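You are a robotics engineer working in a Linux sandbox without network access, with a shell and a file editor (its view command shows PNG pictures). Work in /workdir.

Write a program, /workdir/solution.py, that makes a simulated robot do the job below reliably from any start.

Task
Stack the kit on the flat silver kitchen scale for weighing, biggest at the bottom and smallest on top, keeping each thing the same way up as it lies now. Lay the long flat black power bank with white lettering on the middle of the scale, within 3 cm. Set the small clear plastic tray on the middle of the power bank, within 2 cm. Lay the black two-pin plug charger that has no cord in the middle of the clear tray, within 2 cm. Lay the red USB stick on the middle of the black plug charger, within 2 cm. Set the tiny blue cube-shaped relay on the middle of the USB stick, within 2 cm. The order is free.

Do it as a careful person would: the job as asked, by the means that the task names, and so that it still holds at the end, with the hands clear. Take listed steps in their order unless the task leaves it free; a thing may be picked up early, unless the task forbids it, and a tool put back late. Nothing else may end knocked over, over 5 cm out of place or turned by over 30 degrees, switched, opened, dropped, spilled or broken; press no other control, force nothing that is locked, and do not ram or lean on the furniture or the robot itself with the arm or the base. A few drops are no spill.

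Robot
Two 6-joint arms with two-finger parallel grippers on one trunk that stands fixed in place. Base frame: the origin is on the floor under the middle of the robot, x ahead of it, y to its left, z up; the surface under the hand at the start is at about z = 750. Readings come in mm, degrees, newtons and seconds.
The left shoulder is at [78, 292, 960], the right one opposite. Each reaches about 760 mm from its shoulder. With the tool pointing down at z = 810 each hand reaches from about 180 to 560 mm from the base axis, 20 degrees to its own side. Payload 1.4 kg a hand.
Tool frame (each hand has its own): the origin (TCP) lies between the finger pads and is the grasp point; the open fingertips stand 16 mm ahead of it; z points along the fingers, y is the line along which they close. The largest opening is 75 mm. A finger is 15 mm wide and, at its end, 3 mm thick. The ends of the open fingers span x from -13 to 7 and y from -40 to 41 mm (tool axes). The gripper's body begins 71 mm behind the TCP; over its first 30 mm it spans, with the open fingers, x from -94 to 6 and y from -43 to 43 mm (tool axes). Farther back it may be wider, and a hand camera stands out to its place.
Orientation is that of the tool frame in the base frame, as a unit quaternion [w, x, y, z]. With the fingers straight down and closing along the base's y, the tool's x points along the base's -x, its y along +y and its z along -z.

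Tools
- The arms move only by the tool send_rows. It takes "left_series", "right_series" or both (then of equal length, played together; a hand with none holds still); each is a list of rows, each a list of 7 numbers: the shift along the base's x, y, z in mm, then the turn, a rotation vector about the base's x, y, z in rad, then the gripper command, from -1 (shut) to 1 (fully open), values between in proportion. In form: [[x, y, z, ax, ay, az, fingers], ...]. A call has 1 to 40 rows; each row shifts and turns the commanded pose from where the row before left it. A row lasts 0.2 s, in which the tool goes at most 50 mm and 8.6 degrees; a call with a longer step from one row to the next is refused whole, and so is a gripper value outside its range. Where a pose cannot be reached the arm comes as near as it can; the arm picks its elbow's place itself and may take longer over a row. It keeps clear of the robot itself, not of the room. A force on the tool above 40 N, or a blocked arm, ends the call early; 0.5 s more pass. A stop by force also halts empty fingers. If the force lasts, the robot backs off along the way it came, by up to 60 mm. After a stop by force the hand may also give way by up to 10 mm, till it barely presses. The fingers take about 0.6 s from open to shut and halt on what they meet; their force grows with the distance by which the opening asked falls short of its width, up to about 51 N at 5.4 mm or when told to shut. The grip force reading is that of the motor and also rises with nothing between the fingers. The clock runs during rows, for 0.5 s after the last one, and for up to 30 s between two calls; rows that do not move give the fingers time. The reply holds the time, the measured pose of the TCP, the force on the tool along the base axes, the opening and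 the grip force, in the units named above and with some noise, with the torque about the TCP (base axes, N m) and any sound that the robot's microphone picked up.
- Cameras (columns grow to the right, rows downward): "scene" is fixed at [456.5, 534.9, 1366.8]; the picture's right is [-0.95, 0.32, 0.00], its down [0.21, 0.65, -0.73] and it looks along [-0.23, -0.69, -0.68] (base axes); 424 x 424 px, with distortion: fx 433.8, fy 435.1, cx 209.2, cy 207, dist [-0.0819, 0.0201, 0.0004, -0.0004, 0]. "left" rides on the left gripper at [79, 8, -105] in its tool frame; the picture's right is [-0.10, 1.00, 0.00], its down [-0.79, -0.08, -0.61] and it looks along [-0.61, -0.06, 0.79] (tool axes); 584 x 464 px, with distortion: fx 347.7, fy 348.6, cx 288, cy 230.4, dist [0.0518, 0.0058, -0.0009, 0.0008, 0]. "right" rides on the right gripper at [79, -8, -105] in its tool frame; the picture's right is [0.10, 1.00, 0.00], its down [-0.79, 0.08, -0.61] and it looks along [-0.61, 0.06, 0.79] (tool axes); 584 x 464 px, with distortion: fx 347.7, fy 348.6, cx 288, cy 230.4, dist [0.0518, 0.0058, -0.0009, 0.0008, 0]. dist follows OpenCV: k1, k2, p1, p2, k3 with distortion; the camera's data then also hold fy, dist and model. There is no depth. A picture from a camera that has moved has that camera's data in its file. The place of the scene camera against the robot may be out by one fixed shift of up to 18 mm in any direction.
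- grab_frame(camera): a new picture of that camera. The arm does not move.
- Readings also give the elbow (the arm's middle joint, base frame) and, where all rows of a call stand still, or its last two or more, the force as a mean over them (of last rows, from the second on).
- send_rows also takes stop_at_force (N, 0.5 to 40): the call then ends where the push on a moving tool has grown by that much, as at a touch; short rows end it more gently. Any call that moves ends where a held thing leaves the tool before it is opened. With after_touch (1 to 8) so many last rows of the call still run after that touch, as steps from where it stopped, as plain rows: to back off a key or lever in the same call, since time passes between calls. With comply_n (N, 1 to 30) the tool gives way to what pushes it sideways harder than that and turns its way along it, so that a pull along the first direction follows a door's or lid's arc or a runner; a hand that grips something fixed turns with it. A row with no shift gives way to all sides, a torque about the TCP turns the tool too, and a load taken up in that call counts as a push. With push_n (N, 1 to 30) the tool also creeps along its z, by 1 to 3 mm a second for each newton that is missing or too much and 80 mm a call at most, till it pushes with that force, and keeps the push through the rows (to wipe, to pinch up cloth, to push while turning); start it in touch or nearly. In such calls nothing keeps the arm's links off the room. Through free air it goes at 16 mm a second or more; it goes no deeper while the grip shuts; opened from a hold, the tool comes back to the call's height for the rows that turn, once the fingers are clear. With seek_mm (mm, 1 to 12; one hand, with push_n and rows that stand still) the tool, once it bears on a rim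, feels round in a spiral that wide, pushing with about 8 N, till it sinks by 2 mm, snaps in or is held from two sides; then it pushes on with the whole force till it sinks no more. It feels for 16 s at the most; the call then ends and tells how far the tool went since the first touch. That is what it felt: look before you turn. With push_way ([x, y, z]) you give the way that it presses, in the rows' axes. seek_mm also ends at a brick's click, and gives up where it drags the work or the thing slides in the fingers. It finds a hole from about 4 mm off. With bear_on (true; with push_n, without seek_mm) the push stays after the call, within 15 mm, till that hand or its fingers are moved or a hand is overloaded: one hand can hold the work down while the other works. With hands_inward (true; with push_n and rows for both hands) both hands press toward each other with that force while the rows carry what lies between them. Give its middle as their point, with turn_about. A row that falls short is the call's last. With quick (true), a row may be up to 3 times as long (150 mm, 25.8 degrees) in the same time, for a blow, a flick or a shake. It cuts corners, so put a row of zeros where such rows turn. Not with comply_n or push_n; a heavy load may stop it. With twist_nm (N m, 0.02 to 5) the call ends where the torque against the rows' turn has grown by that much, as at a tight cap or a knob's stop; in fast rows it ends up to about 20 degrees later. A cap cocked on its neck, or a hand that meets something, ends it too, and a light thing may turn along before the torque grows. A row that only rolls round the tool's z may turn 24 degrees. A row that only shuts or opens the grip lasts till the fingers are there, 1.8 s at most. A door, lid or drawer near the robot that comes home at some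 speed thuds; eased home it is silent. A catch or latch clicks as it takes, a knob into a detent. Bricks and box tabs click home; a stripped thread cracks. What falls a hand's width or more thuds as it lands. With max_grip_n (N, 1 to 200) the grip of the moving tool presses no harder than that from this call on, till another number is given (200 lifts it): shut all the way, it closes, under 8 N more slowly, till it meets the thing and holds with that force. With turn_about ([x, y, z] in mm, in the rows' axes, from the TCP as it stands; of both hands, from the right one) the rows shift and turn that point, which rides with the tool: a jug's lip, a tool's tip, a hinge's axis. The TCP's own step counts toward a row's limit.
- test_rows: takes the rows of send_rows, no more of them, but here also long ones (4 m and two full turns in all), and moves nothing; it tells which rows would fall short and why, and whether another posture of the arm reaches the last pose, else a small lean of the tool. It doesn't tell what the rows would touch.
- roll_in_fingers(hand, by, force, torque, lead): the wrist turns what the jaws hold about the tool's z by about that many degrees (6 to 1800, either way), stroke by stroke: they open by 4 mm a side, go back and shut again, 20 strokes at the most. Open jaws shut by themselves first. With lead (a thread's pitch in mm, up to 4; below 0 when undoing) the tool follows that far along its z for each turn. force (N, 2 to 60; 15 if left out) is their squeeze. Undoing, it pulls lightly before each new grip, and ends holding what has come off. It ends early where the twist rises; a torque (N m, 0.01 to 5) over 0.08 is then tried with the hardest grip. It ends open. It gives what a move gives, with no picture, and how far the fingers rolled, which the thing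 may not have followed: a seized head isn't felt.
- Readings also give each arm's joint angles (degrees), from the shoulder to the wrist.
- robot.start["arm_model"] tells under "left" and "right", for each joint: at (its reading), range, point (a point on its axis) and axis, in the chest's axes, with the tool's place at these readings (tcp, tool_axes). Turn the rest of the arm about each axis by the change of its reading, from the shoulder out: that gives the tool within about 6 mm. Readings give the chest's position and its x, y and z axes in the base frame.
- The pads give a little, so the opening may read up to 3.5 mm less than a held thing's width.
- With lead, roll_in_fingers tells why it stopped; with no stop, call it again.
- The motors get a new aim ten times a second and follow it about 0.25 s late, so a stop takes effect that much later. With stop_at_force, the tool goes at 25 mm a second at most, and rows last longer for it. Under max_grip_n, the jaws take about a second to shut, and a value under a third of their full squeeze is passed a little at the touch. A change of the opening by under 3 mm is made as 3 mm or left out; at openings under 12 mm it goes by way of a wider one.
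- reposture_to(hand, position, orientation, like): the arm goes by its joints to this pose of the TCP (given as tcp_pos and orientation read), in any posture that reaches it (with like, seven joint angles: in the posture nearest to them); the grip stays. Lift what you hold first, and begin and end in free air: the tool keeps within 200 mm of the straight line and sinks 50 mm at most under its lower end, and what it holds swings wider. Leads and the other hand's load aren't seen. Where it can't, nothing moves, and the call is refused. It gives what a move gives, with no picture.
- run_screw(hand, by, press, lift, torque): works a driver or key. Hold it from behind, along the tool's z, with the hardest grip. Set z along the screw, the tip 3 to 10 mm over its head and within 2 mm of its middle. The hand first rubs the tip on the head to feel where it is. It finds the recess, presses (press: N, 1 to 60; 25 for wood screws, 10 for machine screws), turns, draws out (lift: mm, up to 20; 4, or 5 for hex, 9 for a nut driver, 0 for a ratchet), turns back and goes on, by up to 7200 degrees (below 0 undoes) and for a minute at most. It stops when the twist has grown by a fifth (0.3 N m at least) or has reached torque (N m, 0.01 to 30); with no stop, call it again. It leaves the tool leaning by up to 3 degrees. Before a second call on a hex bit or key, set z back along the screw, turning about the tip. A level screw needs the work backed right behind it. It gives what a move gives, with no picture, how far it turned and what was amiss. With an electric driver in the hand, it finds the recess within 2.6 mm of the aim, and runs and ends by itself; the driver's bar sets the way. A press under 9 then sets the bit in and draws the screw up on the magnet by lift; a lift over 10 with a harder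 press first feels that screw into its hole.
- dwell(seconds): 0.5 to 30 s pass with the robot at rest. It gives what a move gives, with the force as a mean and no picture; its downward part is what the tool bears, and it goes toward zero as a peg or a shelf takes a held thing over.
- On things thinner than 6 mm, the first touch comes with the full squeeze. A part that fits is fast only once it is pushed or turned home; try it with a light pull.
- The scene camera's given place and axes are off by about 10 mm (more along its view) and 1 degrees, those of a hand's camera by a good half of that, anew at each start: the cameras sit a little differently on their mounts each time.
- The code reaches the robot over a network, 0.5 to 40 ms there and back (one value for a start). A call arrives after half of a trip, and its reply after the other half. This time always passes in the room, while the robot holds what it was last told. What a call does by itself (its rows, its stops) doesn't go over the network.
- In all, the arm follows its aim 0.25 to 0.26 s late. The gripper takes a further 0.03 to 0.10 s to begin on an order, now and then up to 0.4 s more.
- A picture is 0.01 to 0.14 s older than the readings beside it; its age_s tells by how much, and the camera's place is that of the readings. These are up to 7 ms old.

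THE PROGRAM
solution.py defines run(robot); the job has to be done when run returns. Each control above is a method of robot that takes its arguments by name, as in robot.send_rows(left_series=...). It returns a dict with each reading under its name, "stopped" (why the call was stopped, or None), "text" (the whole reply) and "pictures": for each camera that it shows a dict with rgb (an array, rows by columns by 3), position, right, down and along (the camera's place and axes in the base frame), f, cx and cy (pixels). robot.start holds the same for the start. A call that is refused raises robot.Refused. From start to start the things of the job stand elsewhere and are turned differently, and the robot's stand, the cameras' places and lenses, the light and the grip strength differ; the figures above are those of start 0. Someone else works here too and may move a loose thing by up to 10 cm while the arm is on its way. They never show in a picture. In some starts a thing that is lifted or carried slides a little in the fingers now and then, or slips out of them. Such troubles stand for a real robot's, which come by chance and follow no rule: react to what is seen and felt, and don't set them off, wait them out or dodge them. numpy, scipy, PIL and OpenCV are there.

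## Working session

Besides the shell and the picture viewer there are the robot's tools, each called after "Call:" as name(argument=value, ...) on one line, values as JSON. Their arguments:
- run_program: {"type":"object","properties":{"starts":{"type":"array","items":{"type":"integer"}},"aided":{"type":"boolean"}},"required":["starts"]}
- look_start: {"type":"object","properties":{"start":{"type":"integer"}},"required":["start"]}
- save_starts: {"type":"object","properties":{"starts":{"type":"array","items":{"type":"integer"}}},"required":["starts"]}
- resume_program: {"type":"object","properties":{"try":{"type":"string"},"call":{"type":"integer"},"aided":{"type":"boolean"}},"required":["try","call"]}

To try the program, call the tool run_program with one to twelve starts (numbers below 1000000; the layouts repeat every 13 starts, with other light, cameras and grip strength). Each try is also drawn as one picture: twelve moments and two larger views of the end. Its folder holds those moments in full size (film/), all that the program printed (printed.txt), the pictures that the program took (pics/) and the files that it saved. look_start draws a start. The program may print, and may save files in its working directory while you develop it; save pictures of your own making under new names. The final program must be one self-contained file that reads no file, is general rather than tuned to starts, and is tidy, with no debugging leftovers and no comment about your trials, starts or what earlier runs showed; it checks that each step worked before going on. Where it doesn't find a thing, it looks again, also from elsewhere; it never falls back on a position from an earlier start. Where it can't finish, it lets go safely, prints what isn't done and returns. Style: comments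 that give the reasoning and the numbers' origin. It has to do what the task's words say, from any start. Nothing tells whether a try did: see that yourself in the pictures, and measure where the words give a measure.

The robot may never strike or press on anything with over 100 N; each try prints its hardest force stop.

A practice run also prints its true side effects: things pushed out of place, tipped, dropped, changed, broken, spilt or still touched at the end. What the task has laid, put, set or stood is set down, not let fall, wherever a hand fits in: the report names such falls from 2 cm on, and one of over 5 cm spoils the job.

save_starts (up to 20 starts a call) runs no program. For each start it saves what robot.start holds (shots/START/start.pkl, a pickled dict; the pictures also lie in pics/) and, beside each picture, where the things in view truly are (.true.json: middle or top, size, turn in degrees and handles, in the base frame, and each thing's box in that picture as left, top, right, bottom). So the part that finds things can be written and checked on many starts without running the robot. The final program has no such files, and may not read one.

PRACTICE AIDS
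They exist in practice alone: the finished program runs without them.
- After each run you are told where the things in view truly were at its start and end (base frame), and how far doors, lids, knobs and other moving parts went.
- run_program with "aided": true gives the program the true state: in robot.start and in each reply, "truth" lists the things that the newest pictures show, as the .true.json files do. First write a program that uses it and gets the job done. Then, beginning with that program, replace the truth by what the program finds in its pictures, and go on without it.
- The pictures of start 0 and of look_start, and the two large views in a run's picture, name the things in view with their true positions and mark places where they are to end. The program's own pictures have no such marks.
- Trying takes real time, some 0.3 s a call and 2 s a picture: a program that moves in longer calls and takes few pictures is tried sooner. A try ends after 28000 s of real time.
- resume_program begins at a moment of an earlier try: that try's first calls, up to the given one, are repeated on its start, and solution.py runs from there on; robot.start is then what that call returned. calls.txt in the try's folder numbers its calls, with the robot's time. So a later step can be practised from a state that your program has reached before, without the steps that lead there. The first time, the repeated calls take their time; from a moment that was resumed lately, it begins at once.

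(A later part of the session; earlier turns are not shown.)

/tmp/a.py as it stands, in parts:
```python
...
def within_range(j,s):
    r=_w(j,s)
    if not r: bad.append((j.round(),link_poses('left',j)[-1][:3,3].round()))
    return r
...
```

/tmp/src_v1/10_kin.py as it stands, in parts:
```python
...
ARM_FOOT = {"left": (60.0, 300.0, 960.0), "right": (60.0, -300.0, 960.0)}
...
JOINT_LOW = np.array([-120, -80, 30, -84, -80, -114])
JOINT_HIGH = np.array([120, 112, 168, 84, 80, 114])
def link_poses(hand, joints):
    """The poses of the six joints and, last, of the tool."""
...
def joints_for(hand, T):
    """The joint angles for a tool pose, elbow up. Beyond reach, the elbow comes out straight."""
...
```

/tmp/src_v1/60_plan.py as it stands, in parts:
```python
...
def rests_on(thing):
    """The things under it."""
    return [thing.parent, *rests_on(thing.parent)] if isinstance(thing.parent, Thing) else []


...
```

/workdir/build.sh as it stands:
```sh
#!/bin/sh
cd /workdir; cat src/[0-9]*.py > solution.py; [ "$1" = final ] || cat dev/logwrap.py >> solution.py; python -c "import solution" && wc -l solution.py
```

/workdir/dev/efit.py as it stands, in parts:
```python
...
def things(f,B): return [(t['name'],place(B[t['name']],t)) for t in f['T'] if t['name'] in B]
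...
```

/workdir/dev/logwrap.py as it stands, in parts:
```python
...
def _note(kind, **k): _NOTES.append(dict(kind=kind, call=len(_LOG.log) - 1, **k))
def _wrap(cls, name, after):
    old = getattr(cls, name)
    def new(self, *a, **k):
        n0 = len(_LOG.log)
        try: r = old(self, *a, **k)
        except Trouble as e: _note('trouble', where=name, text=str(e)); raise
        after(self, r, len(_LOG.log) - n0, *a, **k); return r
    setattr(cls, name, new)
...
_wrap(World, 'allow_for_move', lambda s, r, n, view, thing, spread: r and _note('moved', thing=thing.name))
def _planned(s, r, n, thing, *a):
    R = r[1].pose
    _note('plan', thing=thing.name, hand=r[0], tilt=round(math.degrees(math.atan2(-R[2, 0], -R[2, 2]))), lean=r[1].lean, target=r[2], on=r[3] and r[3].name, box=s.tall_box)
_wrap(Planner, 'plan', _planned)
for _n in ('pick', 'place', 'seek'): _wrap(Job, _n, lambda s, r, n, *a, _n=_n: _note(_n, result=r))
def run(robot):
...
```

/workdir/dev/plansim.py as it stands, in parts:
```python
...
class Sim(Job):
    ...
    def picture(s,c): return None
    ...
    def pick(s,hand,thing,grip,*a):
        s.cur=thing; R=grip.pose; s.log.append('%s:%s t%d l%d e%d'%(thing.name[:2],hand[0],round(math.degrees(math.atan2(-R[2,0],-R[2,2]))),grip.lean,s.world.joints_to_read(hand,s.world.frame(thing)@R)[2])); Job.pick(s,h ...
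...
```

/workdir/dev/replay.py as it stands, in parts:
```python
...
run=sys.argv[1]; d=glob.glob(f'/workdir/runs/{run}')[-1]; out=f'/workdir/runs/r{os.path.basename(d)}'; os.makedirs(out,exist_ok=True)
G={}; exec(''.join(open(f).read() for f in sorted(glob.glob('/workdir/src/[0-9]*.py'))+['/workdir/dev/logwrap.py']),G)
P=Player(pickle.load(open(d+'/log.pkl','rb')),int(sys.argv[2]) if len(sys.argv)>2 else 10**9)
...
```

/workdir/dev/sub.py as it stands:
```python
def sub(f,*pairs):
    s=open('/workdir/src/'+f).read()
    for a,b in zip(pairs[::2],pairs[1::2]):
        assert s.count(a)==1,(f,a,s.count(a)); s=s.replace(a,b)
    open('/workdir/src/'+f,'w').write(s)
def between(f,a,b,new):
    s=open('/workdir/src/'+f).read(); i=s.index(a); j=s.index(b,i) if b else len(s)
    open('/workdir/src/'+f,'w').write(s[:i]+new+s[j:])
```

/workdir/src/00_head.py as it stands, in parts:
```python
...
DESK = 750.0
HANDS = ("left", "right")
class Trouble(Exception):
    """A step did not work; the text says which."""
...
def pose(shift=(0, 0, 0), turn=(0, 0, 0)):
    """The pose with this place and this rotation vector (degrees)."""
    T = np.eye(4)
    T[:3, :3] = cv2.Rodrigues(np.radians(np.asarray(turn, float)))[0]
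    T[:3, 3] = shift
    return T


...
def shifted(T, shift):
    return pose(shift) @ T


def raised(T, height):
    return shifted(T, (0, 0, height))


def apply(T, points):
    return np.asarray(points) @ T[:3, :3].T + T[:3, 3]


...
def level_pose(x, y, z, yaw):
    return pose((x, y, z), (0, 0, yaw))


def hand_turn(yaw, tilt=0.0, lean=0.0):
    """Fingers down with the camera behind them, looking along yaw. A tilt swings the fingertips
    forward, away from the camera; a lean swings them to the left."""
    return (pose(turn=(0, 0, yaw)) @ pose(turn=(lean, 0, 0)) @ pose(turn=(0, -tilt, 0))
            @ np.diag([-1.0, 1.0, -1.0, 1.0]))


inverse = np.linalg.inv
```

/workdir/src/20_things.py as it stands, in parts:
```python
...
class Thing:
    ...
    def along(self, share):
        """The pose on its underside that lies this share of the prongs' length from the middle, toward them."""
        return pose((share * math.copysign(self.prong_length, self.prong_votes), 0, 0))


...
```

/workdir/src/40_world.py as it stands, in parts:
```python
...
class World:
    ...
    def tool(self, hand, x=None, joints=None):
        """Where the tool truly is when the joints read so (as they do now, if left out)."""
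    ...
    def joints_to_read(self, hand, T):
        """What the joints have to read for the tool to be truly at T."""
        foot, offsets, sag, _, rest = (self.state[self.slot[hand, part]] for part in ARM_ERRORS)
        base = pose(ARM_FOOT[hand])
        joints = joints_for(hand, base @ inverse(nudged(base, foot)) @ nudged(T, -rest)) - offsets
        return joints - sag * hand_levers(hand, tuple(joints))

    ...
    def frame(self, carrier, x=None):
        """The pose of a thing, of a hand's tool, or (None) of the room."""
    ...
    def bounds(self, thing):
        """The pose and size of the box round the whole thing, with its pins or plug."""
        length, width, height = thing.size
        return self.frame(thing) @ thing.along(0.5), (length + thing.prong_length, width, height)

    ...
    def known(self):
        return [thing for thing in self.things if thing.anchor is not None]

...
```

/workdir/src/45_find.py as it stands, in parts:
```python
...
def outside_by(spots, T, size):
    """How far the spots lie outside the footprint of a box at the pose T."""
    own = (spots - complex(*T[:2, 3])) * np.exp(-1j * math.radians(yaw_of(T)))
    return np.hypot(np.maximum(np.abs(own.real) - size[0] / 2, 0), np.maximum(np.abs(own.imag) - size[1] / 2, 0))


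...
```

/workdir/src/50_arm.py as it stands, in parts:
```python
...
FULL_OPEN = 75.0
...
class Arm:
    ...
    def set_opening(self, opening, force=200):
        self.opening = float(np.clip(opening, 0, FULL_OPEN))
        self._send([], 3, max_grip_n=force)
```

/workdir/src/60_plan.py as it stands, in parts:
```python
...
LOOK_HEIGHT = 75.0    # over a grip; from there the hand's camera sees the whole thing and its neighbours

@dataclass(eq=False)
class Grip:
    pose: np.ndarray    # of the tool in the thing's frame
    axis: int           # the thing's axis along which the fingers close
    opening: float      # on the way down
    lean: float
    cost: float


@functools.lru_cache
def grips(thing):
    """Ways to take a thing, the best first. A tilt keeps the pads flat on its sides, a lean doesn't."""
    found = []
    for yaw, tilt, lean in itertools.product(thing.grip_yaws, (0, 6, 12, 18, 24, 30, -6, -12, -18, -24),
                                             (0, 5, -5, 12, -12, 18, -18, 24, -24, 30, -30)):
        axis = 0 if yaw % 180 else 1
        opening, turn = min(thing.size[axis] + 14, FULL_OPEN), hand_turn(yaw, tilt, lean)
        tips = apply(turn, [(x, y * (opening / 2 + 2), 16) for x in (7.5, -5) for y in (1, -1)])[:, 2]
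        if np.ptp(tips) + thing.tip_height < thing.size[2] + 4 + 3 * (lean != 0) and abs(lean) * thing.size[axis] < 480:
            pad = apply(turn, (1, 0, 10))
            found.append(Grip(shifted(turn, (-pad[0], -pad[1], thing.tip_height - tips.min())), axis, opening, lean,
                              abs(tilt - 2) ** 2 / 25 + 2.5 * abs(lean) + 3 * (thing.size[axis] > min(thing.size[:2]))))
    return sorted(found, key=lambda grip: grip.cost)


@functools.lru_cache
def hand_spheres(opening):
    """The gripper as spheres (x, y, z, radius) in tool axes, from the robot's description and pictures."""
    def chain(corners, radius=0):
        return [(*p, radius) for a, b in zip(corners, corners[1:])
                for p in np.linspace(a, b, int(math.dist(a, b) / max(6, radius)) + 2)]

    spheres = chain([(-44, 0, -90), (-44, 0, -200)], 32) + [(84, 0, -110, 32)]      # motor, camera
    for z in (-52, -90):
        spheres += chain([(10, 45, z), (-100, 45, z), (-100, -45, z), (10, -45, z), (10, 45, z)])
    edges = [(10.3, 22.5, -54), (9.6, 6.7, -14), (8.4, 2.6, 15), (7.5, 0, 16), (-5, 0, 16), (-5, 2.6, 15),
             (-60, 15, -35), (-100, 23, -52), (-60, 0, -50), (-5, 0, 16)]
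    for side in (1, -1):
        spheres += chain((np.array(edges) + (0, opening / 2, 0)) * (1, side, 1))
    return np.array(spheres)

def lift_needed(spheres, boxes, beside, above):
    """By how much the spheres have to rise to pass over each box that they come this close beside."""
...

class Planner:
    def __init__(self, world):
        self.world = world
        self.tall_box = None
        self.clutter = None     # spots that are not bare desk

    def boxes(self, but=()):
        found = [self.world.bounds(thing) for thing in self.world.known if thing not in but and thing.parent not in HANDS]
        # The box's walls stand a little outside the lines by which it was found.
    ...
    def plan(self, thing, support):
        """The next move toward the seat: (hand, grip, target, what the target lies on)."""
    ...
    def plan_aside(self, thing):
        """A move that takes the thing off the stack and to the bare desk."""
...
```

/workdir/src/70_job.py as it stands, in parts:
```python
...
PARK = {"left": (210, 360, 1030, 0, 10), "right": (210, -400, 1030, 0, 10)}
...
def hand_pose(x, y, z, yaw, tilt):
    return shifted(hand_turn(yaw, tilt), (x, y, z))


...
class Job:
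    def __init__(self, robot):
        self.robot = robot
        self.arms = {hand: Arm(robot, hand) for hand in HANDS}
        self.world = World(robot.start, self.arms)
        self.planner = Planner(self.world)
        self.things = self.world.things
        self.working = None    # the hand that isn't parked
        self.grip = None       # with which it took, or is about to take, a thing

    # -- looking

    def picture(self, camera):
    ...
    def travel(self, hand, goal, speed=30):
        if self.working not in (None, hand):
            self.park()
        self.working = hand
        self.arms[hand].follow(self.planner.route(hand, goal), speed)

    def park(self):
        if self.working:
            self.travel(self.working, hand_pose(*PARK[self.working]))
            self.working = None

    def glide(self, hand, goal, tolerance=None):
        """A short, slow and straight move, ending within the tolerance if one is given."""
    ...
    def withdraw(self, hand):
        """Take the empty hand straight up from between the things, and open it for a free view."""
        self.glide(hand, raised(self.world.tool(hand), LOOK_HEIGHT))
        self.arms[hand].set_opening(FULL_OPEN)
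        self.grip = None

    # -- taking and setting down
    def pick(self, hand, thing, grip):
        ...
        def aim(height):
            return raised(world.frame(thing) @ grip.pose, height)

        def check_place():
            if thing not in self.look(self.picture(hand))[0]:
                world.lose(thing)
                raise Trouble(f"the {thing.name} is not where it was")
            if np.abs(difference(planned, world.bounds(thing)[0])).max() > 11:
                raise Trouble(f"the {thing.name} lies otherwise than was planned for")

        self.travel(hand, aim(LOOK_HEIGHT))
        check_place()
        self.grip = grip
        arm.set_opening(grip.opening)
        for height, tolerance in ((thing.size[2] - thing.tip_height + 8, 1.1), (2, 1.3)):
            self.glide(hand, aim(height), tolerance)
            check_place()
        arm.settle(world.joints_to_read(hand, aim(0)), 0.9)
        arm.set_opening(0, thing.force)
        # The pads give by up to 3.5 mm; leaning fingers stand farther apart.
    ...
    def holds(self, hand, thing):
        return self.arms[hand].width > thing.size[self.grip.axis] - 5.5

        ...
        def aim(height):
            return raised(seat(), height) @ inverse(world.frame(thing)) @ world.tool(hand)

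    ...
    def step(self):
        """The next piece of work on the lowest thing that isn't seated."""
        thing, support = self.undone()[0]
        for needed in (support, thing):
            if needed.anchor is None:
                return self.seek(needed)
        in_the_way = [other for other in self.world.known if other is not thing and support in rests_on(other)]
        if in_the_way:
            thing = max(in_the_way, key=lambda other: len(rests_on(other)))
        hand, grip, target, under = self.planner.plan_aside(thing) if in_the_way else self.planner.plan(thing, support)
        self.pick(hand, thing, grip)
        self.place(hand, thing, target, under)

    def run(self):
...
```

```bash
cd /workdir && export OMP_NUM_THREADS=1 && python - <<'E'
exec(open('/workdir/dev/sub.py').read())
between('60_plan.py','class Planner:',None,'''@dataclass
class Move:
    thing: Thing
    hand: str
    grip: Grip
    target: np.ndarray
    support: Thing      # None for the desk
    cost: float


class Planner:
    def __init__(self, world):
        self.world = world
        self.tall_box = None
        self.clutter = None     # spots that are not bare desk

    def boxes(self, but=(), brush=0):
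        """What is in the way, as poses and sizes. Low things may be brushed by so many mm."""
        found = [self.world.bounds(thing) for thing in self.world.known if thing not in but and thing.parent not in HANDS]
        found = [(T, np.subtract(size, (2 * brush, 2 * brush, 0))) for T, size in found]
        # The box's walls stand a little outside the lines by which it was found.
        return found + ([] if self.tall_box is None else [(self.tall_box, np.add(TALL_BOX, (6, 6, 0)))])

    def spheres(self, hand, T, opening):
        """The hand and the wrist at the tool pose T, in the room."""
        own = hand_spheres(round(opening))
        pitch_joint, lean_joint = link_poses(hand, joints_for(hand, T))[3:5]
        wrist = [(*pitch_joint[:3, 3], 50)] + [(*apply(lean_joint, (x, 0, 0)), 32) for x in (-35, -60, -85)]
        return np.vstack([np.c_[apply(T, own[:, :3]), own[:, 3]], wrist])

    def has_room(self, hand, T):
        """Whether the hand can be wide open at this tool pose."""
        return lift_needed(self.spheres(hand, T, FULL_OPEN), self.boxes(), 22, 14) <= 0

    def effort(self, hand, T, opening, boxes):
        """How awkward it is to come down to this tool pose; infinite where the arm can't or would bump."""
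        cost = 0.0
        for height in (LOOK_HEIGHT, 0):
            joints = self.world.joints_to_read(hand, raised(T, height))
            room = np.minimum(joints - JOINT_LOW, JOINT_HIGH - joints)
            if room.min() < 0:
                return math.inf
            # A stretched arm is hard to set to the millimetre.
            cost += 0.3 * np.maximum(0, 12 - room).sum() + 0.3 * max(0, 55 - joints[2])
        spheres = self.spheres(hand, T, opening)
        for margin, penalty in ((3, math.inf), (6, 25), (10, 12), (16, 4)):
            if lift_needed(spheres, boxes, margin, 0.3 * margin) > 0:
                return cost + penalty
        return cost

    def takes(self, hand, thing, source, boxes):
        """The best grips with which this hand can take the thing from the source, each with its cost."""
        found = []
        for grip in grips(thing):
            if found and grip.cost > found[0][0] + 40:
                break
            cost = grip.cost + self.effort(hand, source @ grip.pose, grip.opening, boxes)
            if cost < math.inf:
                found = sorted(found + [(cost, grip)], key=lambda take: take[0])
        return found

    def best_move(self, hand, thing, takes, targets, support, limit=math.inf):
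        """The cheapest move under the limit, with one of these takes and to one of these targets, or None."""
        best, boxes = None, self.boxes([thing, *([support, *rests_on(support)] if support else [])])
        for (taking, grip), target in itertools.product(takes, targets):
            cost = taking < limit and taking + self.effort(hand, target @ grip.pose, grip.opening, boxes)
            if taking < limit and cost < limit:
                limit, best = cost, Move(thing, hand, grip, target, support, cost)
        return best

    def seats(self, thing, support):
        """The poses in which the thing lies on the middle of its support, lengthwise. With pins or a
        plug, the middle is taken between that of the body and that of the whole, where it also balances."""
        deck = self.world.frame(support) @ support.along(1 / 3) @ pose((0, 0, support.deck))
        crosswise = support is self.world.things[0] or thing is self.world.things[-1]
        return [deck @ pose(turn=(0, 0, yaw)) @ thing.along(-1 / 3) for yaw in range(0, 360, 90 if crosswise else 180)]

    def free_places(self, thing, near=(400, 0)):
        """Poses on the bare desk with room for the fingers round the thing, the nearest to a point first.
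        Both arms reach best near (400, 0)."""
        length, width = thing.size[0] + 2 * thing.prong_length, thing.size[1]
        grid = np.mgrid[230:680:5, -330:380:5]
        spots = (grid[0] + 1j * grid[1]).ravel()
        taken = np.concatenate([self.clutter, *[spots[outside_by(spots, *box) <= 0] for box in self.boxes([thing])]])
        places = [level_pose(x, y, DESK, yaw) for x in range(330, 600, 20) for y in range(-240, 260, 20)
                  for yaw in (0, 45, 90, 135)]
        places.sort(key=lambda T: math.dist(T[:2, 3], near))
        return (T for T in places if outside_by(taken, T, (length, width)).min() > 28)

    def toward_seat(self, thing, support, brush=0):
        """The best move to the seat, or to a place from which the thing can go there; None if there is none."""
        source, seats = self.world.frame(thing), self.seats(thing, support)
        start, elsewhere = self.boxes([thing, *rests_on(thing)], brush), self.boxes([thing])
        takes = {hand: self.takes(hand, thing, source, start) for hand in HANDS}
        best, limit = None, math.inf
        for hand in HANDS:
            best = self.best_move(hand, thing, takes[hand], seats, support, limit) or best
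            limit = best.cost if best else limit
        # Setting it down on the way is worth as much as a tilt of 25 degrees.
        least = 20 + min([cost for hand in HANDS for cost, _ in takes[hand]], default=math.inf)
        for place in itertools.islice(self.free_places(thing), 24):
            for first, second in itertools.product(HANDS, HANDS[::-1]):
                if limit > least + 3 and takes[first]:
                    again = [(grip.cost + self.effort(second, place @ grip.pose, grip.opening, elsewhere), grip)
                             for grip in grips(thing) if grip.cost < min(limit - least, 13)]
                    onward = self.best_move(second, thing, again, seats, support, limit - least)
                    move = onward and self.best_move(first, thing, takes[first], [place, place @ pose(turn=(0, 0, 180))],
                                                     None, limit - 20 - onward.cost)
                    if move:
                        best, limit = move, move.cost + onward.cost + 20
        return best

    def aside(self, thing):
        """A move that takes the thing to a free place on the desk, or None."""
        source, start = self.world.frame(thing), self.boxes([thing, *rests_on(thing)])
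        takes = {hand: self.takes(hand, thing, source, start) for hand in HANDS}
        places = (T for T in self.free_places(thing) if math.dist(T[:2, 3], source[:2, 3]) > 60)
        for place, hand in itertools.product(itertools.islice(places, 24), HANDS):
            move = takes[hand] and self.best_move(hand, thing, takes[hand], [place, place @ pose(turn=(0, 0, 180))],
                                                  None, takes[hand][0][0] + 20)
            if move and move.cost < min(take[0][0] for take in takes.values() if take) + 20:
                return move
        return None

    def next_move(self, thing, support):
        """What brings the thing nearer to its seat: first clearing the seat, then making room for the fingers."""
        world = self.world
        on_seat = [other for other in world.known if other is not thing and support in rests_on(other)]
        move = self.aside(max(on_seat, key=lambda other: len(rests_on(other)))) if on_seat else self.toward_seat(thing, support)
        if not move and not on_seat:
            for other in world.known[1:]:
                if other is not thing and other.parent is None and any(
                        self.takes(hand, thing, world.frame(thing), self.boxes([thing, other])) for hand in HANDS):
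                    move = move or self.aside(other)
            move = move or self.toward_seat(thing, support, brush=3) or self.toward_seat(thing, support, brush=6)
        if not move:
            raise Trouble(f"no move brings the {thing.name} nearer to its place")
        return move

    def place_for_load(self, hand, thing):
        """The nearest pose on the bare desk in which the hand can set down what it holds."""
        held, boxes = inverse(self.world.frame(thing)) @ self.world.tool(hand), self.boxes()
        for place in self.free_places(thing, self.world.frame(thing)[:2, 3]):
            for target in (place, place @ pose(turn=(0, 0, 180))):
                if self.effort(hand, target @ held, self.world.arms[hand].width + 11, boxes) < 20:
                    return target
        raise Trouble(f"there is no free place for the {thing.name}")

    def viewpoints(self, spot, height):
        """Hands and tool poses, that high over the desk, whose cameras see the spot from several sides."""
        for hand in sorted(HANDS, key=lambda hand: math.dist(ARM_FOOT[hand][:2], spot)):
            outward = math.degrees(math.atan2(*np.subtract(spot, ARM_FOOT[hand][:2])[::-1]))
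            for yaw in (0, 60, -60):
                for tilt in (0, 12, 24, -12):
                    # What lies 20 degrees ahead of the fingers' direction is clear of them in the picture.
                    ahead = (height + 105) * math.tan(math.radians(20 + tilt)) - 79 - 1.8 * tilt
                    T = shifted(hand_turn(outward + yaw, tilt), apply(level_pose(*spot, DESK + height, outward + yaw), (-ahead, 0, 0)))
                    if within_range(self.world.joints_to_read(hand, T), 0) and math.hypot(*T[:2, 3]) > 260 and self.has_room(hand, T):
                        yield hand, T
                        break

    def leg(self, hand, start, goal):
        """Tool poses along a direct way to the goal that rises over whatever stands in between, or None.
        A load is carried low, so that it doesn't fall far if it slips."""
        world, boxes = self.world, self.boxes()
        load = [apply(inverse(world.tool(hand)) @ world.frame(thing), thing.body[::5]) for thing in world.known if thing.parent == hand]
        ends = np.array([joints_for(hand, start), joints_for(hand, goal)])
        length = math.dist(start[:2, 3], goal[:2, 3])
        parts = np.linspace(0, 1, 3 + int(length / 20 + np.abs(ends[1] - ends[0]).max() / 10))
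        ways = []
        # The hand turns in the stretch from first to last. It goes straight, or in the joints' own arc.
        for first, last, straight in ((0, 1, True), (0, 0.5, True), (0.5, 1, True), (0.3, 0.7, True), (0, 1, False)):
            poses, lifts = [], []
            for part in parts:
                T = link_poses(hand, ends[0] + (ends[1] - ends[0]) * np.clip((part - first) / (last - first), 0, 1))[-1]
                if straight:
                    T[:3, 3] = start[:3, 3] + part * (goal - start)[:3, 3]
                if load:
                    T[2, 3] = max(start[2, 3] - 0.7 * part * length, goal[2, 3] - 0.7 * (1 - part) * length)
                spheres = np.vstack([self.spheres(hand, T, world.arms[hand].width),
                                     *[np.c_[apply(T, points), np.full(len(points), 3)] for points in load]])
                beside = min(22, 2 + 0.4 * length * min(part, 1 - part))
                lifts.append(max(lift_needed(spheres, boxes, beside, 14),
                                 DESK + (24 if load else 65) - (spheres[:, 2] - spheres[:, 3]).min()))
                poses.append(T)
            heights = np.array([T[2, 3] for T in poses]) + lifts
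            # Rise a step early and come down a step late, on slopes of 2 in 1 at the most.
            apart = np.maximum(np.abs(parts[:, None] - parts) - parts[1], 0) * length
            heights = np.maximum(heights, (np.where(np.array(lifts) > 0, heights, 0) - 2 * apart).max(1))
            poses = [raised(T, z - T[2, 3]) for T, z in zip(poses, heights)]
            poses += [raised(poses[-1], part * (goal[2, 3] + lifts[-1] - heights[-1])) for part in (0.25, 0.5, 0.75, 1)]
            if lifts[-1] < 25 and all(within_range(world.joints_to_read(hand, T), 3) for T in poses):
                ways.append((heights.mean() + 5 * (first + 1 - last) + 8 * (not straight), poses))
        return min(ways, key=lambda way: way[0])[1] if ways else None

    def route(self, hand, goal):
        """Joint angles along a free way to the goal: direct, or by a point nearer the robot or higher up."""
        start = self.world.tool(hand)
        poses = self.leg(hand, start, goal)
        for rise, back, side, end in itertools.product((0, 70, 140), (70, 140, 0), (0, 90), (goal, start)):
            via = shifted(end, (-back, -math.copysign(side, end[1, 3]), rise))
            if poses is None and within_range(self.world.joints_to_read(hand, via), 0) and self.has_room(hand, via):
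                first = self.leg(hand, start, via)
                second = first and self.leg(hand, first[-1], goal)
                poses = second and first + second
        if poses is None:
            raise Trouble(f"the {hand} arm has no free way")
        return [self.world.joints_to_read(hand, T) for T in poses]


''')
sub('70_job.py','''        in_the_way = [other for other in self.world.known if other is not thing and support in rests_on(other)]
        if in_the_way:
            thing = max(in_the_way, key=lambda other: len(rests_on(other)))
        hand, grip, target, under = self.planner.plan_aside(thing) if in_the_way else self.planner.plan(thing, support)
        self.pick(hand, thing, grip)
        self.place(hand, thing, target, under)
''','''        move = self.planner.next_move(thing, support)
        self.pick(move.hand, move.thing, move.grip)
        self.place(move.hand, move.thing, move.target, move.support)
''','''        self.arms[hand].set_opening(FULL_OPEN)
        self.grip = None
''','''        self.grip = None
        if self.planner.has_room(hand, self.world.tool(hand)):
            self.arms[hand].set_opening(FULL_OPEN)
''','''        self.travel(hand, aim(LOOK_HEIGHT))
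        check_place()''','''        if not self.planner.has_room(hand, aim(LOOK_HEIGHT)):
            arm.set_opening(min(arm.opening, grip.opening))
        self.travel(hand, aim(LOOK_HEIGHT))
        check_place()''','''            self.travel(self.working, hand_pose(*PARK[self.working]))
''','''            self.travel(self.working, hand_pose(*PARK[self.working]))
            if self.arms[self.working].opening < FULL_OPEN:
                self.arms[self.working].set_opening(FULL_OPEN)
''')
s=open('/workdir/dev/logwrap.py').read()
a=s.index('def _planned'); b=s.index('for _n in')
s=s[:a]+'''def _planned(s, r, n, *a):
    R = r.grip.pose
    _note('plan', thing=r.thing.name, hand=r.hand, tilt=round(math.degrees(math.atan2(-R[2, 0], -R[2, 2]))), lean=r.grip.lean, target=r.target, on=r.support and r.support.name, box=s.tall_box)
_wrap(Planner, 'next_move', _planned)
'''+s[b:]
open('/workdir/dev/logwrap.py','w').write(s)
E
python dev/plansim.py "[0]"
```

```text
0 0 ok 4s po:r t0 l0 e61 | cl:l t6 l0 e64 | cl:r t0 l0 e72 | pl:r t12 l0 e58 | US:l t0 l0 e120 | US:r t0 l0 e66 | re:l t0 l0 e90 | re:r t0 l0 e66
0 1 ok 3s po:r t6 l0 e58 | cl:l t24 l0 e103 | pl:l t24 l0 e144 | US:l t0 l0 e140 | US:r t6 l0 e69 | re:l t24 l0 e112
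0 2 ok 5s po:l t30 l0 e79 | cl:l t0 l0 e80 | cl:r t12 l0 e58 | pl:r t18 l0 e55 | US:l t0 l0 e113 | US:r t0 l0 e66 | re:l t-6 l30 e140
0 3 ok 5s po:r t18 l0 e58 | cl:l t0 l0 e60 | cl:r t6 l0 e75 | pl:l t0 l0 e84 | pl:r t0 l0 e67 | US:l t0 l0 e112 | US:r t6 l0 e75 | re:l t0 l0 e76 | re:r t0 l0 e66
0 4 ok 5s po:r t0 l0 e85 | cl:l t0 l0 e87 | cl:r t0 l0 e66 | pl:r t6 l0 e57 | US:l t-24 l0 e105 | US:r t6 l0 e73 | re:l t24 l24 e113 | re:r t0 l0 e66
0 5 ok 6s po:r t6 l0 e57 | cl:l t-6 l-5 e54 | cl:r t6 l0 e66 | pl:l t0 l0 e86 | pl:r t0 l0 e67 | US:l t0 l0 e124 | US:r t0 l0 e66 | re:l t6 l0 e57 | re:r t0 l0 e66
0 6 ok 6s po:l t18 l0 e65 | po:r t12 l0 e61 | cl:l t0 l0 e54 | cl:r t12 l0 e64 | pl:r t18 l0 e54 | US:l t-12 l18 e121 | US:r t6 l0 e69 | re:l t30 l0 e58 | re:r t6 l0 e68
0 7 ok 5s po:r t6 l0 e57 | cl:l t0 l0 e80 | cl:r t0 l0 e67 | pl:l t0 l0 e110 | pl:r t0 l0 e73 | US:l t0 l0 e137 | US:r t6 l0 e69 | re:l t6 l0 e66 | re:r t6 l0 e75
0 8 ok 4s po:r t0 l0 e80 | cl:l t0 l0 e78 | cl:r t6 l0 e73 | pl:r t6 l0 e66 | US:r t24 l0 e57 | re:l t0 l0 e105 | re:r t0 l0 e66
0 9 ok 5s po:r t0 l0 e61 | cl:l t6 l0 e64 | cl:r t0 l0 e72 | pl:r t12 l0 e58 | US:l t0 l0 e120 | US:r t0 l0 e66 | re:l t0 l0 e90 | re:r t0 l0 e66
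0 10 ok 6s po:r t0 l0 e65 | cl:l t0 l0 e67 | cl:r t0 l0 e66 | pl:l t0 l0 e123 | pl:r t0 l0 e67 | US:r t18 l0 e59 | re:l t0 l0 e94 | re:r t0 l0 e66
0 11 ok 6s po:r t12 l0 e56 | cl:l t0 l0 e86 | cl:r t0 l0 e66 | pl:r t24 l0 e56 | US:l t0 l0 e142 | US:r t0 l0 e66 | re:l t12 l0 e125 | re:r t0 l0 e66
0 12 ok 4s po:r t0 l0 e96 | cl:r t6 l0 e59 | pl:r t0 l0 e114 | US:r t0 l0 e94 | re:l t0 l0 e68 | re:r t0 l0 e66
```

```bash
cd /workdir && export OMP_NUM_THREADS=1 && python - <<'E'
exec(open('/workdir/dev/sub.py').read())
sub('60_plan.py','''            cost = taking < limit and taking + self.effort(hand, target @ grip.pose, grip.opening, boxes)
            if taking < limit and cost < limit:
                limit, best = cost, Move(thing, hand, grip, target, support, cost)
''','''            # Leaning fingers may tip the thing a little, which matters on the stack but not on the desk.
            cost = taking + (2.5 * abs(grip.lean) if support else 0)
            if cost < limit:
                cost += self.effort(hand, target @ grip.pose, grip.opening, boxes)
            if cost < limit:
                limit, best = cost, Move(thing, hand, grip, target, support, cost)
''')
E
./build.sh; (python dev/plansim.py "[1,2,3,4]" > /tmp/p1 2>&1 &  python dev/plansim.py "[5,6,7,8]" > /tmp/p2 2>&1; wait); cat /tmp/p1 /tmp/p2
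```

```text
1586 solution.py
1 4 no move brings the USB stick nearer to its place at [496. 338.] y-86 4s pl:r t18 l0 e52
2 6 no move brings the clear tray nearer to its place at [599. 169.] y-91 2s po:r t12 l0 e61
4 6 no move brings the clear tray nearer to its place at [625. 175.] y-97 2s po:r t12 l0 e61
6 11 no move brings the relay nearer to its place at [424. 374.] y-70 7s US:r t0 l0 e66
7 4 no move brings the relay nearer to its place at [485. 377.] y-146 5s US:r t0 l0 e66
```

Call:
run_program(starts=[2,4,6,21,25,1], aided=true)

```text
start 2: the program ran to its end; ended at 743 s after 471 calls; force stops 0; side effects: none; picture: runs/014_start2/film.png
truly, at the start (base frame, mm): power bank middle [529.0, 56.0, 758.0], turned -90.0 degrees; kitchen scale middle [447.0, -156.0, 759.0], turned -41.0 degrees; small clear tray middle [488.0, 214.0, 762.0], turned -90.0 degrees; plug charger middle [371.0, 106.0, 762.0], turned -90.0 degrees; usb stick middle [403.0, 270.0, 754.0], turned -90.0 degrees; relay middle [427.0, 424.0, 758.0], turned -88.0 degrees; wide clear box lid middle [475.0, 581.0, 928.0], turned -89.0 degrees; kitchen scale tare button middle [433.0, -257.0, 769.0], slid to -0.0 (shut 0.0, open 2.0); wide clear box middle [475.0, 581.0, 850.0], turned -89.0 degrees; keypad dot key middle [644.0, 371.0, 770.0], slid to -0.0 (shut 0.0, open 3.0); keypad zero key middle [644.0, 400.0, 770.0], slid to -0.0 (shut 0.0, open 3.0); keypad double zero key middle [644.0, 352.0, 770.0], slid to -0.0 (shut 0.0, open 3.0); circuit board middle [655.0, -445.0, 762.0], turned -86.0 degrees; forward arrow key middle [643.0, 433.0, 770.0], slid to -0.0 (shut 0.0, open 3.0); down arrow key middle [643.0, 452.0, 770.0], slid to -0.0 (shut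 0.0, open 3.0); back arrow key middle [642.0, 471.0, 770.0], slid to -0.0 (shut 0.0, open 3.0)
truly, at the end (base frame, mm): power bank middle [448.0, -155.0, 776.0], turned -41.0 degrees; kitchen scale middle [447.0, -156.0, 759.0], turned -41.0 degrees; small clear tray middle [448.0, -156.0, 796.0], turned -131.0 degrees; plug charger middle [445.0, -155.0, 800.0], turned -131.0 degrees; usb stick middle [444.0, -157.0, 816.0], turned -131.0 degrees; relay middle [446.0, -155.0, 829.0], turned -129.0 degrees; wide clear box lid middle [477.0, 581.0, 928.0], turned -88.0 degrees; kitchen scale tare button middle [433.0, -257.0, 769.0], slid to -0.0 (shut 0.0, open 2.0); wide clear box middle [475.0, 581.0, 850.0], turned -89.0 degrees
truly, parts that move: kitchen scale tare button slides from 0 (shut) to 2 (open) mm: -0 at the start, -0 to -0 on the way, -0 at the end; keypad dot key slides from 0 (shut) to 3 (open) mm: -0 at the start, -0 to -0 on the way, -0 at the end; keypad zero key slides from 0 (shut) to 3 (open) mm: -0 at the start, -0 to -0 on the way, -0 at the end; keypad double zero key slides from 0 (shut) to 3 (open) mm: -0 at the start, -0 to -0 on the way, -0 at the end; forward arrow key slides from 0 (shut) to 3 (open) mm: -0 at the start, -0 to -0 on the way, -0 at the end; down arrow key slides from 0 (shut) to 3 (open) mm: -0 at the start, -0 to -0 on the way, -0 at the end; back arrow key slides from 0 (shut) to 3 (open) mm: -0 at the start, -0 to -0 on the way, -0 at the end; second charger bay spring contact slides from 0 (shut) to 2 (open) mm: -0 at the start, -0 to -0 on the way, -0 at the end
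Trouble: the power bank is not where it was
Trouble: the relay does not go down onto its place
Trouble: the relay does not go down onto its place
Trouble: the relay does not go down onto its place

start 4: the program ran to its end; ended at 541 s after 320 calls; force stops 0; side effects: none; picture: runs/014_start4/film.png
truly, at the start (base frame, mm): power bank middle [407.0, -112.0, 758.0], turned -90.0 degrees; kitchen scale middle [398.0, -256.0, 759.0], turned 97.0 degrees; small clear tray middle [441.0, 145.0, 762.0], turned -90.0 degrees; plug charger middle [300.0, 112.0, 762.0], turned -90.0 degrees; usb stick middle [420.0, 314.0, 754.0], turned -90.0 degrees; relay middle [432.0, 367.0, 758.0], turned -159.0 degrees; wide clear box lid middle [425.0, 531.0, 928.0], turned -89.0 degrees; keypad double zero key middle [594.0, 302.0, 770.0], slid to -0.0 (shut 0.0, open 3.0); keypad dot key middle [594.0, 321.0, 770.0], slid to -0.0 (shut 0.0, open 3.0); wide clear box middle [425.0, 531.0, 850.0], turned -89.0 degrees; keypad zero key middle [594.0, 350.0, 770.0], slid to -0.0 (shut 0.0, open 3.0); forward arrow key middle [593.0, 383.0, 770.0], slid to -0.0 (shut 0.0, open 3.0); keypad ok key middle [613.0, 303.0, 770.0], slid to -0.0 (shut 0.0, open 3.0); keypad three key middle [613.0, 322.0, 770.0], slid to -0.0 (shut 0.0, open 3.0); keypad two key middle [613.0, 341.0, 770.0], slid to -0.0 (shut 0.0, open 3.0); down arrow key middle [593.0, 402.0, 770.0], slid to -0.0 (shut 0.0, open 3.0)
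truly, at the end (base frame, mm): power bank middle [398.0, -256.0, 776.0], turned -83.0 degrees; kitchen scale middle [398.0, -256.0, 759.0], turned 97.0 degrees; small clear tray middle [396.0, -255.0, 796.0], turned 7.0 degrees; plug charger middle [400.0, -254.0, 800.0], turned 7.0 degrees; usb stick middle [393.0, -256.0, 816.0], turned -173.0 degrees; relay middle [399.0, -255.0, 829.0], turned -174.0 degrees; wide clear box lid middle [425.0, 531.0, 928.0], turned -89.0 degrees; wide clear box middle [425.0, 531.0, 850.0], turned -89.0 degrees; kitchen scale tare button middle [477.0, -191.0, 769.0], slid to -0.0 (shut 0.0, open 2.0)
truly, parts that move: keypad double zero key slides from 0 (shut) to 3 (open) mm: -0 at the start, -0 to -0 on the way, -0 at the end; keypad dot key slides from 0 (shut) to 3 (open) mm: -0 at the start, -0 to -0 on the way, -0 at the end; keypad zero key slides from 0 (shut) to 3 (open) mm: -0 at the start, -0 to -0 on the way, -0 at the end; forward arrow key slides from 0 (shut) to 3 (open) mm: -0 at the start, -0 to -0 on the way, -0 at the end; keypad ok key slides from 0 (shut) to 3 (open) mm: -0 at the start, -0 to -0 on the way, -0 at the end; keypad three key slides from 0 (shut) to 3 (open) mm: -0 at the start, -0 to -0 on the way, -0 at the end; keypad two key slides from 0 (shut) to 3 (open) mm: -0 at the start, -0 to -0 on the way, -0 at the end; down arrow key slides from 0 (shut) to 3 (open) mm: -0 at the start, -0 to -0 on the way, -0 at the end
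Trouble: the left arm stopped: stopped in row 11 (left hand): the held thing left the tool; the commanded pose is now the measured one

start 6: the program ran to its end; ended at 406 s after 222 calls; force stops 0; side effects: none; picture: runs/014_start6/film.png
truly, at the start (base frame, mm): power bank middle [517.0, 69.0, 758.0], turned -90.0 degrees; kitchen scale middle [451.0, -206.0, 759.0], turned 7.0 degrees; small clear tray middle [557.0, 197.0, 762.0], turned -90.0 degrees; plug charger middle [396.0, 90.0, 762.0], turned -90.0 degrees; usb stick middle [454.0, 345.0, 754.0], turned -90.0 degrees; relay middle [629.0, 247.0, 758.0], turned 58.0 degrees; wide clear box lid middle [525.0, 531.0, 928.0], turned -89.0 degrees; wide clear box middle [525.0, 531.0, 850.0], turned -89.0 degrees; kitchen scale tare button middle [516.0, -285.0, 769.0], slid to -0.0 (shut 0.0, open 2.0); keypad double zero key middle [694.0, 302.0, 770.0], slid to -0.0 (shut 0.0, open 3.0); keypad dot key middle [694.0, 321.0, 770.0], slid to -0.0 (shut 0.0, open 3.0); keypad zero key middle [694.0, 350.0, 770.0], slid to -0.0 (shut 0.0, open 3.0); forward arrow key middle [693.0, 383.0, 770.0], slid to -0.0 (shut 0.0, open 3.0); down arrow key middle [693.0, 402.0, 770.0], slid to -0.0 (shut 0.0, open 3.0); back arrow key middle [692.0, 421.0, 770.0], slid to -0.0 (shut 0.0, open 3.0); keypad ok key middle [713.0, 302.0, 770.0], slid to -0.0 (shut 0.0, open 3.0)
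truly, at the end (base frame, mm): power bank middle [451.0, -202.0, 776.0], turned 7.0 degrees; kitchen scale middle [451.0, -206.0, 759.0], turned 7.0 degrees; small clear tray middle [451.0, -202.0, 796.0], turned -83.0 degrees; plug charger middle [453.0, -205.0, 800.0], turned -83.0 degrees; usb stick middle [469.0, 347.0, 754.0], turned -89.0 degrees; relay middle [629.0, 247.0, 758.0], turned 58.0 degrees; wide clear box lid middle [525.0, 531.0, 928.0], turned -89.0 degrees; kitchen scale tare button middle [516.0, -285.0, 769.0], slid to -0.0 (shut 0.0, open 2.0); wide clear box middle [525.0, 531.0, 850.0], turned -89.0 degrees
truly, parts that move: kitchen scale tare button slides from 0 (shut) to 2 (open) mm: -0 at the start, -0 to -0 on the way, -0 at the end; keypad double zero key slides from 0 (shut) to 3 (open) mm: -0 at the start, -0 to -0 on the way, -0 at the end; keypad dot key slides from 0 (shut) to 3 (open) mm: -0 at the start, -0 to -0 on the way, -0 at the end; keypad zero key slides from 0 (shut) to 3 (open) mm: -0 at the start, -0 to -0 on the way, -0 at the end; forward arrow key slides from 0 (shut) to 3 (open) mm: -0 at the start, -0 to -0 on the way, -0 at the end; down arrow key slides from 0 (shut) to 3 (open) mm: -0 at the start, -0 to -0 on the way, -0 at the end; back arrow key slides from 0 (shut) to 3 (open) mm: -0 at the start, -0 to -0 on the way, -0 at the end; keypad ok key slides from 0 (shut) to 3 (open) mm: -0 at the start, -0 to -0 on the way, -0 at the end
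Trouble: the left arm stopped: stopped in row 1 (left hand): the held thing left the tool; the commanded pose is now the measured one
Trouble: the USB stick lies otherwise than was planned for
Trouble: no move brings the USB stick nearer to its place
Trouble: no move brings the USB stick nearer to its place
Trouble: no move brings the USB stick nearer to its place
Trouble: no move brings the USB stick nearer to its place
Trouble: no move brings the USB stick nearer to its place
Trouble: no move brings the USB stick nearer to its place
Trouble: no move brings the USB stick nearer to its place
Trouble: no move brings the USB stick nearer to its place
Trouble: no move brings the USB stick nearer to its place
Trouble: no move brings the USB stick nearer to its place
Not done: the USB stick does not lie on the middle of the plug charger.
Not done: the relay does not lie on the middle of the USB stick.

start 21: the program ran to its end; ended at 456 s after 261 calls; force stops 0; side effects: none; picture: runs/014_start21/film.png
truly, at the start (base frame, mm): power bank middle [380.0, -40.0, 758.0], turned -90.0 degrees; kitchen scale middle [380.0, -220.0, 759.0], turned -90.0 degrees; small clear tray middle [440.0, 100.0, 762.0], turned -90.0 degrees; plug charger middle [320.0, 80.0, 762.0], turned -90.0 degrees; usb stick middle [300.0, 190.0, 754.0], turned -90.0 degrees; relay middle [410.0, 210.0, 758.0], turned -90.0 degrees; kitchen scale tare button middle [294.0, -275.0, 769.0], slid to -0.0 (shut 0.0, open 2.0); wide clear box lid middle [375.0, 481.0, 928.0], turned -89.0 degrees; keypad double zero key middle [544.0, 252.0, 770.0], slid to -0.0 (shut 0.0, open 3.0); wide clear box middle [375.0, 481.0, 850.0], turned -89.0 degrees; keypad dot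 key middle [544.0, 271.0, 770.0], slid to -0.0 (shut 0.0, open 3.0); pliers middle [550.0, 125.0, 758.0], turned -76.0 degrees; keypad zero key middle [544.0, 300.0, 770.0], slid to -0.0 (shut 0.0, open 3.0); keypad ok key middle [563.0, 253.0, 770.0], slid to -0.0 (shut 0.0, open 3.0); keypad three key middle [563.0, 272.0, 770.0], slid to -0.0 (shut 0.0, open 3.0); keypad two key middle [563.0, 291.0, 770.0], slid to -0.0 (shut 0.0, open 3.0)
truly, at the end (base frame, mm): power bank middle [381.0, -223.0, 776.0], turned 180.0 degrees; kitchen scale middle [380.0, -220.0, 759.0], turned -90.0 degrees; small clear tray middle [382.0, -224.0, 796.0], turned 89.0 degrees; plug charger middle [384.0, -227.0, 800.0], turned -91.0 degrees; usb stick middle [384.0, -227.0, 816.0], turned -90.0 degrees; relay middle [383.0, -223.0, 829.0], turned -90.0 degrees; kitchen scale tare button middle [294.0, -275.0, 769.0], slid to -0.0 (shut 0.0, open 2.0); keypad zero key middle [544.0, 300.0, 770.0], slid to -0.0 (shut 0.0, open 3.0); keypad dot key middle [544.0, 271.0, 770.0], slid to -0.0 (shut 0.0, open 3.0); keypad double zero key middle [544.0, 252.0, 770.0], slid to -0.0 (shut 0.0, open 3.0)
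truly, parts that move: kitchen scale tare button slides from 0 (shut) to 2 (open) mm: -0 at the start, -0 to -0 on the way, -0 at the end; keypad double zero key slides from 0 (shut) to 3 (open) mm: -0 at the start, -0 to -0 on the way, -0 at the end; keypad dot key slides from 0 (shut) to 3 (open) mm: -0 at the start, -0 to -0 on the way, -0 at the end; keypad zero key slides from 0 (shut) to 3 (open) mm: -0 at the start, -0 to -0 on the way, -0 at the end; keypad ok key slides from 0 (shut) to 3 (open) mm: -0 at the start, -0 to -0 on the way, -0 at the end; keypad three key slides from 0 (shut) to 3 (open) mm: -0 at the start, -0 to -0 on the way, -0 at the end; keypad two key slides from 0 (shut) to 3 (open) mm: -0 at the start, -0 to -0 on the way, -0 at the end; charger switch turns from 0 (shut) to 40 (open) degrees: -0 at the start, -0 to -0 on the way, -0 at the end

start 25: the program ran to its end; ended at 456 s after 251 calls; force stops 0; side effects: none; picture: runs/014_start25/film.png
truly, at the start (base frame, mm): power bank middle [411.0, -225.0, 758.0], turned -90.0 degrees; kitchen scale middle [406.0, -465.0, 759.0], turned 8.0 degrees; small clear tray middle [428.0, 8.0, 762.0], turned -90.0 degrees; plug charger middle [299.0, -115.0, 762.0], turned -90.0 degrees; usb stick middle [324.0, -39.0, 754.0], turned -90.0 degrees; relay middle [470.0, 166.0, 758.0], turned -6.0 degrees; test button middle [627.0, -289.0, 769.0], slid to -0.0 (shut 0.0, open 3.0); cell tester middle [632.0, -268.0, 764.0], turned -81.0 degrees; rechargeable cell middle [617.0, -177.0, 761.0], turned -106.0 degrees; cell charger middle [625.0, -385.0, 764.0], turned -95.0 degrees; rechargeable cell middle [624.0, -153.0, 761.0], turned -100.0 degrees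; cell tray middle [626.0, -139.0, 755.0], turned -101.0 degrees; rechargeable cell middle [625.0, -124.0, 761.0], turned -104.0 degrees; kitchen scale tare button middle [472.0, -543.0, 769.0], slid to -0.0 (shut 0.0, open 2.0); rechargeable cell middle [637.0, -101.0, 761.0], turned -97.0 degrees; wide clear box lid middle [425.0, 381.0, 928.0], turned -89.0 degrees
truly, at the end (base frame, mm): power bank middle [406.0, -467.0, 776.0], turned -172.0 degrees; kitchen scale middle [406.0, -465.0, 759.0], turned 8.0 degrees; small clear tray middle [405.0, -468.0, 796.0], turned -83.0 degrees; plug charger middle [407.0, -471.0, 800.0], turned -83.0 degrees; usb stick middle [405.0, -465.0, 816.0], turned 97.0 degrees; relay middle [406.0, -468.0, 829.0], turned -82.0 degrees; wide clear box middle [425.0, 381.0, 850.0], turned -89.0 degrees; kitchen scale tare button middle [472.0, -543.0, 769.0], slid to -0.0 (shut 0.0, open 2.0)
truly, parts that move: test button slides from 0 (shut) to 3 (open) mm: -0 at the start, -0 to -0 on the way, -0 at the end; kitchen scale tare button slides from 0 (shut) to 2 (open) mm: -0 at the start, -0 to -0 on the way, -0 at the end; keypad zero key slides from 0 (shut) to 3 (open) mm: -0 at the start, -0 to -0 on the way, -0 at the end; keypad dot key slides from 0 (shut) to 3 (open) mm: -0 at the start, -0 to -0 on the way, -0 at the end; keypad double zero key slides from 0 (shut) to 3 (open) mm: -0 at the start, -0 to -0 on the way, -0 at the end; keypad two key slides from 0 (shut) to 3 (open) mm: -0 at the start, -0 to -0 on the way, -0 at the end; keypad three key slides from 0 (shut) to 3 (open) mm: -0 at the start, -0 to -0 on the way, -0 at the end; keypad ok key slides from 0 (shut) to 3 (open) mm: -0 at the start, -0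 to -0 on the way, -0 at the end
Trouble: the clear tray is not where it was

start 1: the program ran to its end; ended at 515 s after 304 calls; force stops 0; side effects: none; picture: runs/014_start1/film.png
truly, at the start (base frame, mm): power bank middle [380.0, 60.0, 758.0], turned -90.0 degrees; kitchen scale middle [380.0, -120.0, 759.0], turned -90.0 degrees; small clear tray middle [440.0, 200.0, 762.0], turned -90.0 degrees; plug charger middle [320.0, 180.0, 762.0], turned -90.0 degrees; usb stick middle [300.0, 290.0, 754.0], turned -90.0 degrees; relay middle [410.0, 310.0, 758.0], turned -90.0 degrees; kitchen scale tare button middle [294.0, -175.0, 769.0], slid to -0.0 (shut 0.0, open 2.0); wide clear box lid middle [375.0, 581.0, 928.0], turned -89.0 degrees; keypad double zero key middle [544.0, 352.0, 770.0], slid to -0.0 (shut 0.0, open 3.0); keypad dot key middle [544.0, 371.0, 770.0], slid to -0.0 (shut 0.0, open 3.0); keypad zero key middle [544.0, 400.0, 770.0], slid to -0.0 (shut 0.0, open 3.0); keypad ok key middle [563.0, 353.0, 770.0], slid to -0.0 (shut 0.0, open 3.0); wide clear box middle [375.0, 581.0, 850.0], turned -89.0 degrees; keypad three key middle [563.0, 372.0, 770.0], slid to -0.0 (shut 0.0, open 3.0); keypad two key middle [563.0, 391.0, 770.0], slid to -0.0 (shut 0.0, open 3.0); pliers middle [550.0, 225.0, 758.0], turned -76.0 degrees
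truly, at the end (base frame, mm): power bank middle [381.0, -120.0, 776.0], turned -91.0 degrees; kitchen scale middle [380.0, -120.0, 759.0], turned -90.0 degrees; small clear tray middle [381.0, -121.0, 796.0], turned 179.0 degrees; plug charger middle [378.0, -123.0, 800.0], turned -179.0 degrees; usb stick middle [377.0, -124.0, 816.0], turned 180.0 degrees; relay middle [380.0, -125.0, 829.0], turned 179.0 degrees; kitchen scale tare button middle [294.0, -175.0, 769.0], slid to -0.0 (shut 0.0, open 2.0); wide clear box middle [375.0, 581.0, 850.0], turned -89.0 degrees; keypad double zero key middle [544.0, 352.0, 770.0], slid to -0.0 (shut 0.0, open 3.0); circuit board middle [555.0, -445.0, 762.0], turned -86.0 degrees; pliers middle [550.0, 225.0, 758.0], turned -76.0 degrees
truly, parts that move: kitchen scale tare button slides from 0 (shut) to 2 (open) mm: -0 at the start, -0 to -0 on the way, -0 at the end; keypad double zero key slides from 0 (shut) to 3 (open) mm: -0 at the start, -0 to -0 on the way, -0 at the end; keypad dot key slides from 0 (shut) to 3 (open) mm: -0 at the start, -0 to -0 on the way, -0 at the end; keypad zero key slides from 0 (shut) to 3 (open) mm: -0 at the start, -0 to -0 on the way, -0 at the end; keypad ok key slides from 0 (shut) to 3 (open) mm: -0 at the start, -0 to -0 on the way, -0 at the end; keypad three key slides from 0 (shut) to 3 (open) mm: -0 at the start, -0 to -0 on the way, -0 at the end; keypad two key slides from 0 (shut) to 3 (open) mm: -0 at the start, -0 to -0 on the way, -0 at the end; charger switch turns from 0 (shut) to 40 (open) degrees: -0 at the start, -0 to -0 on the way, -0 at the end
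```

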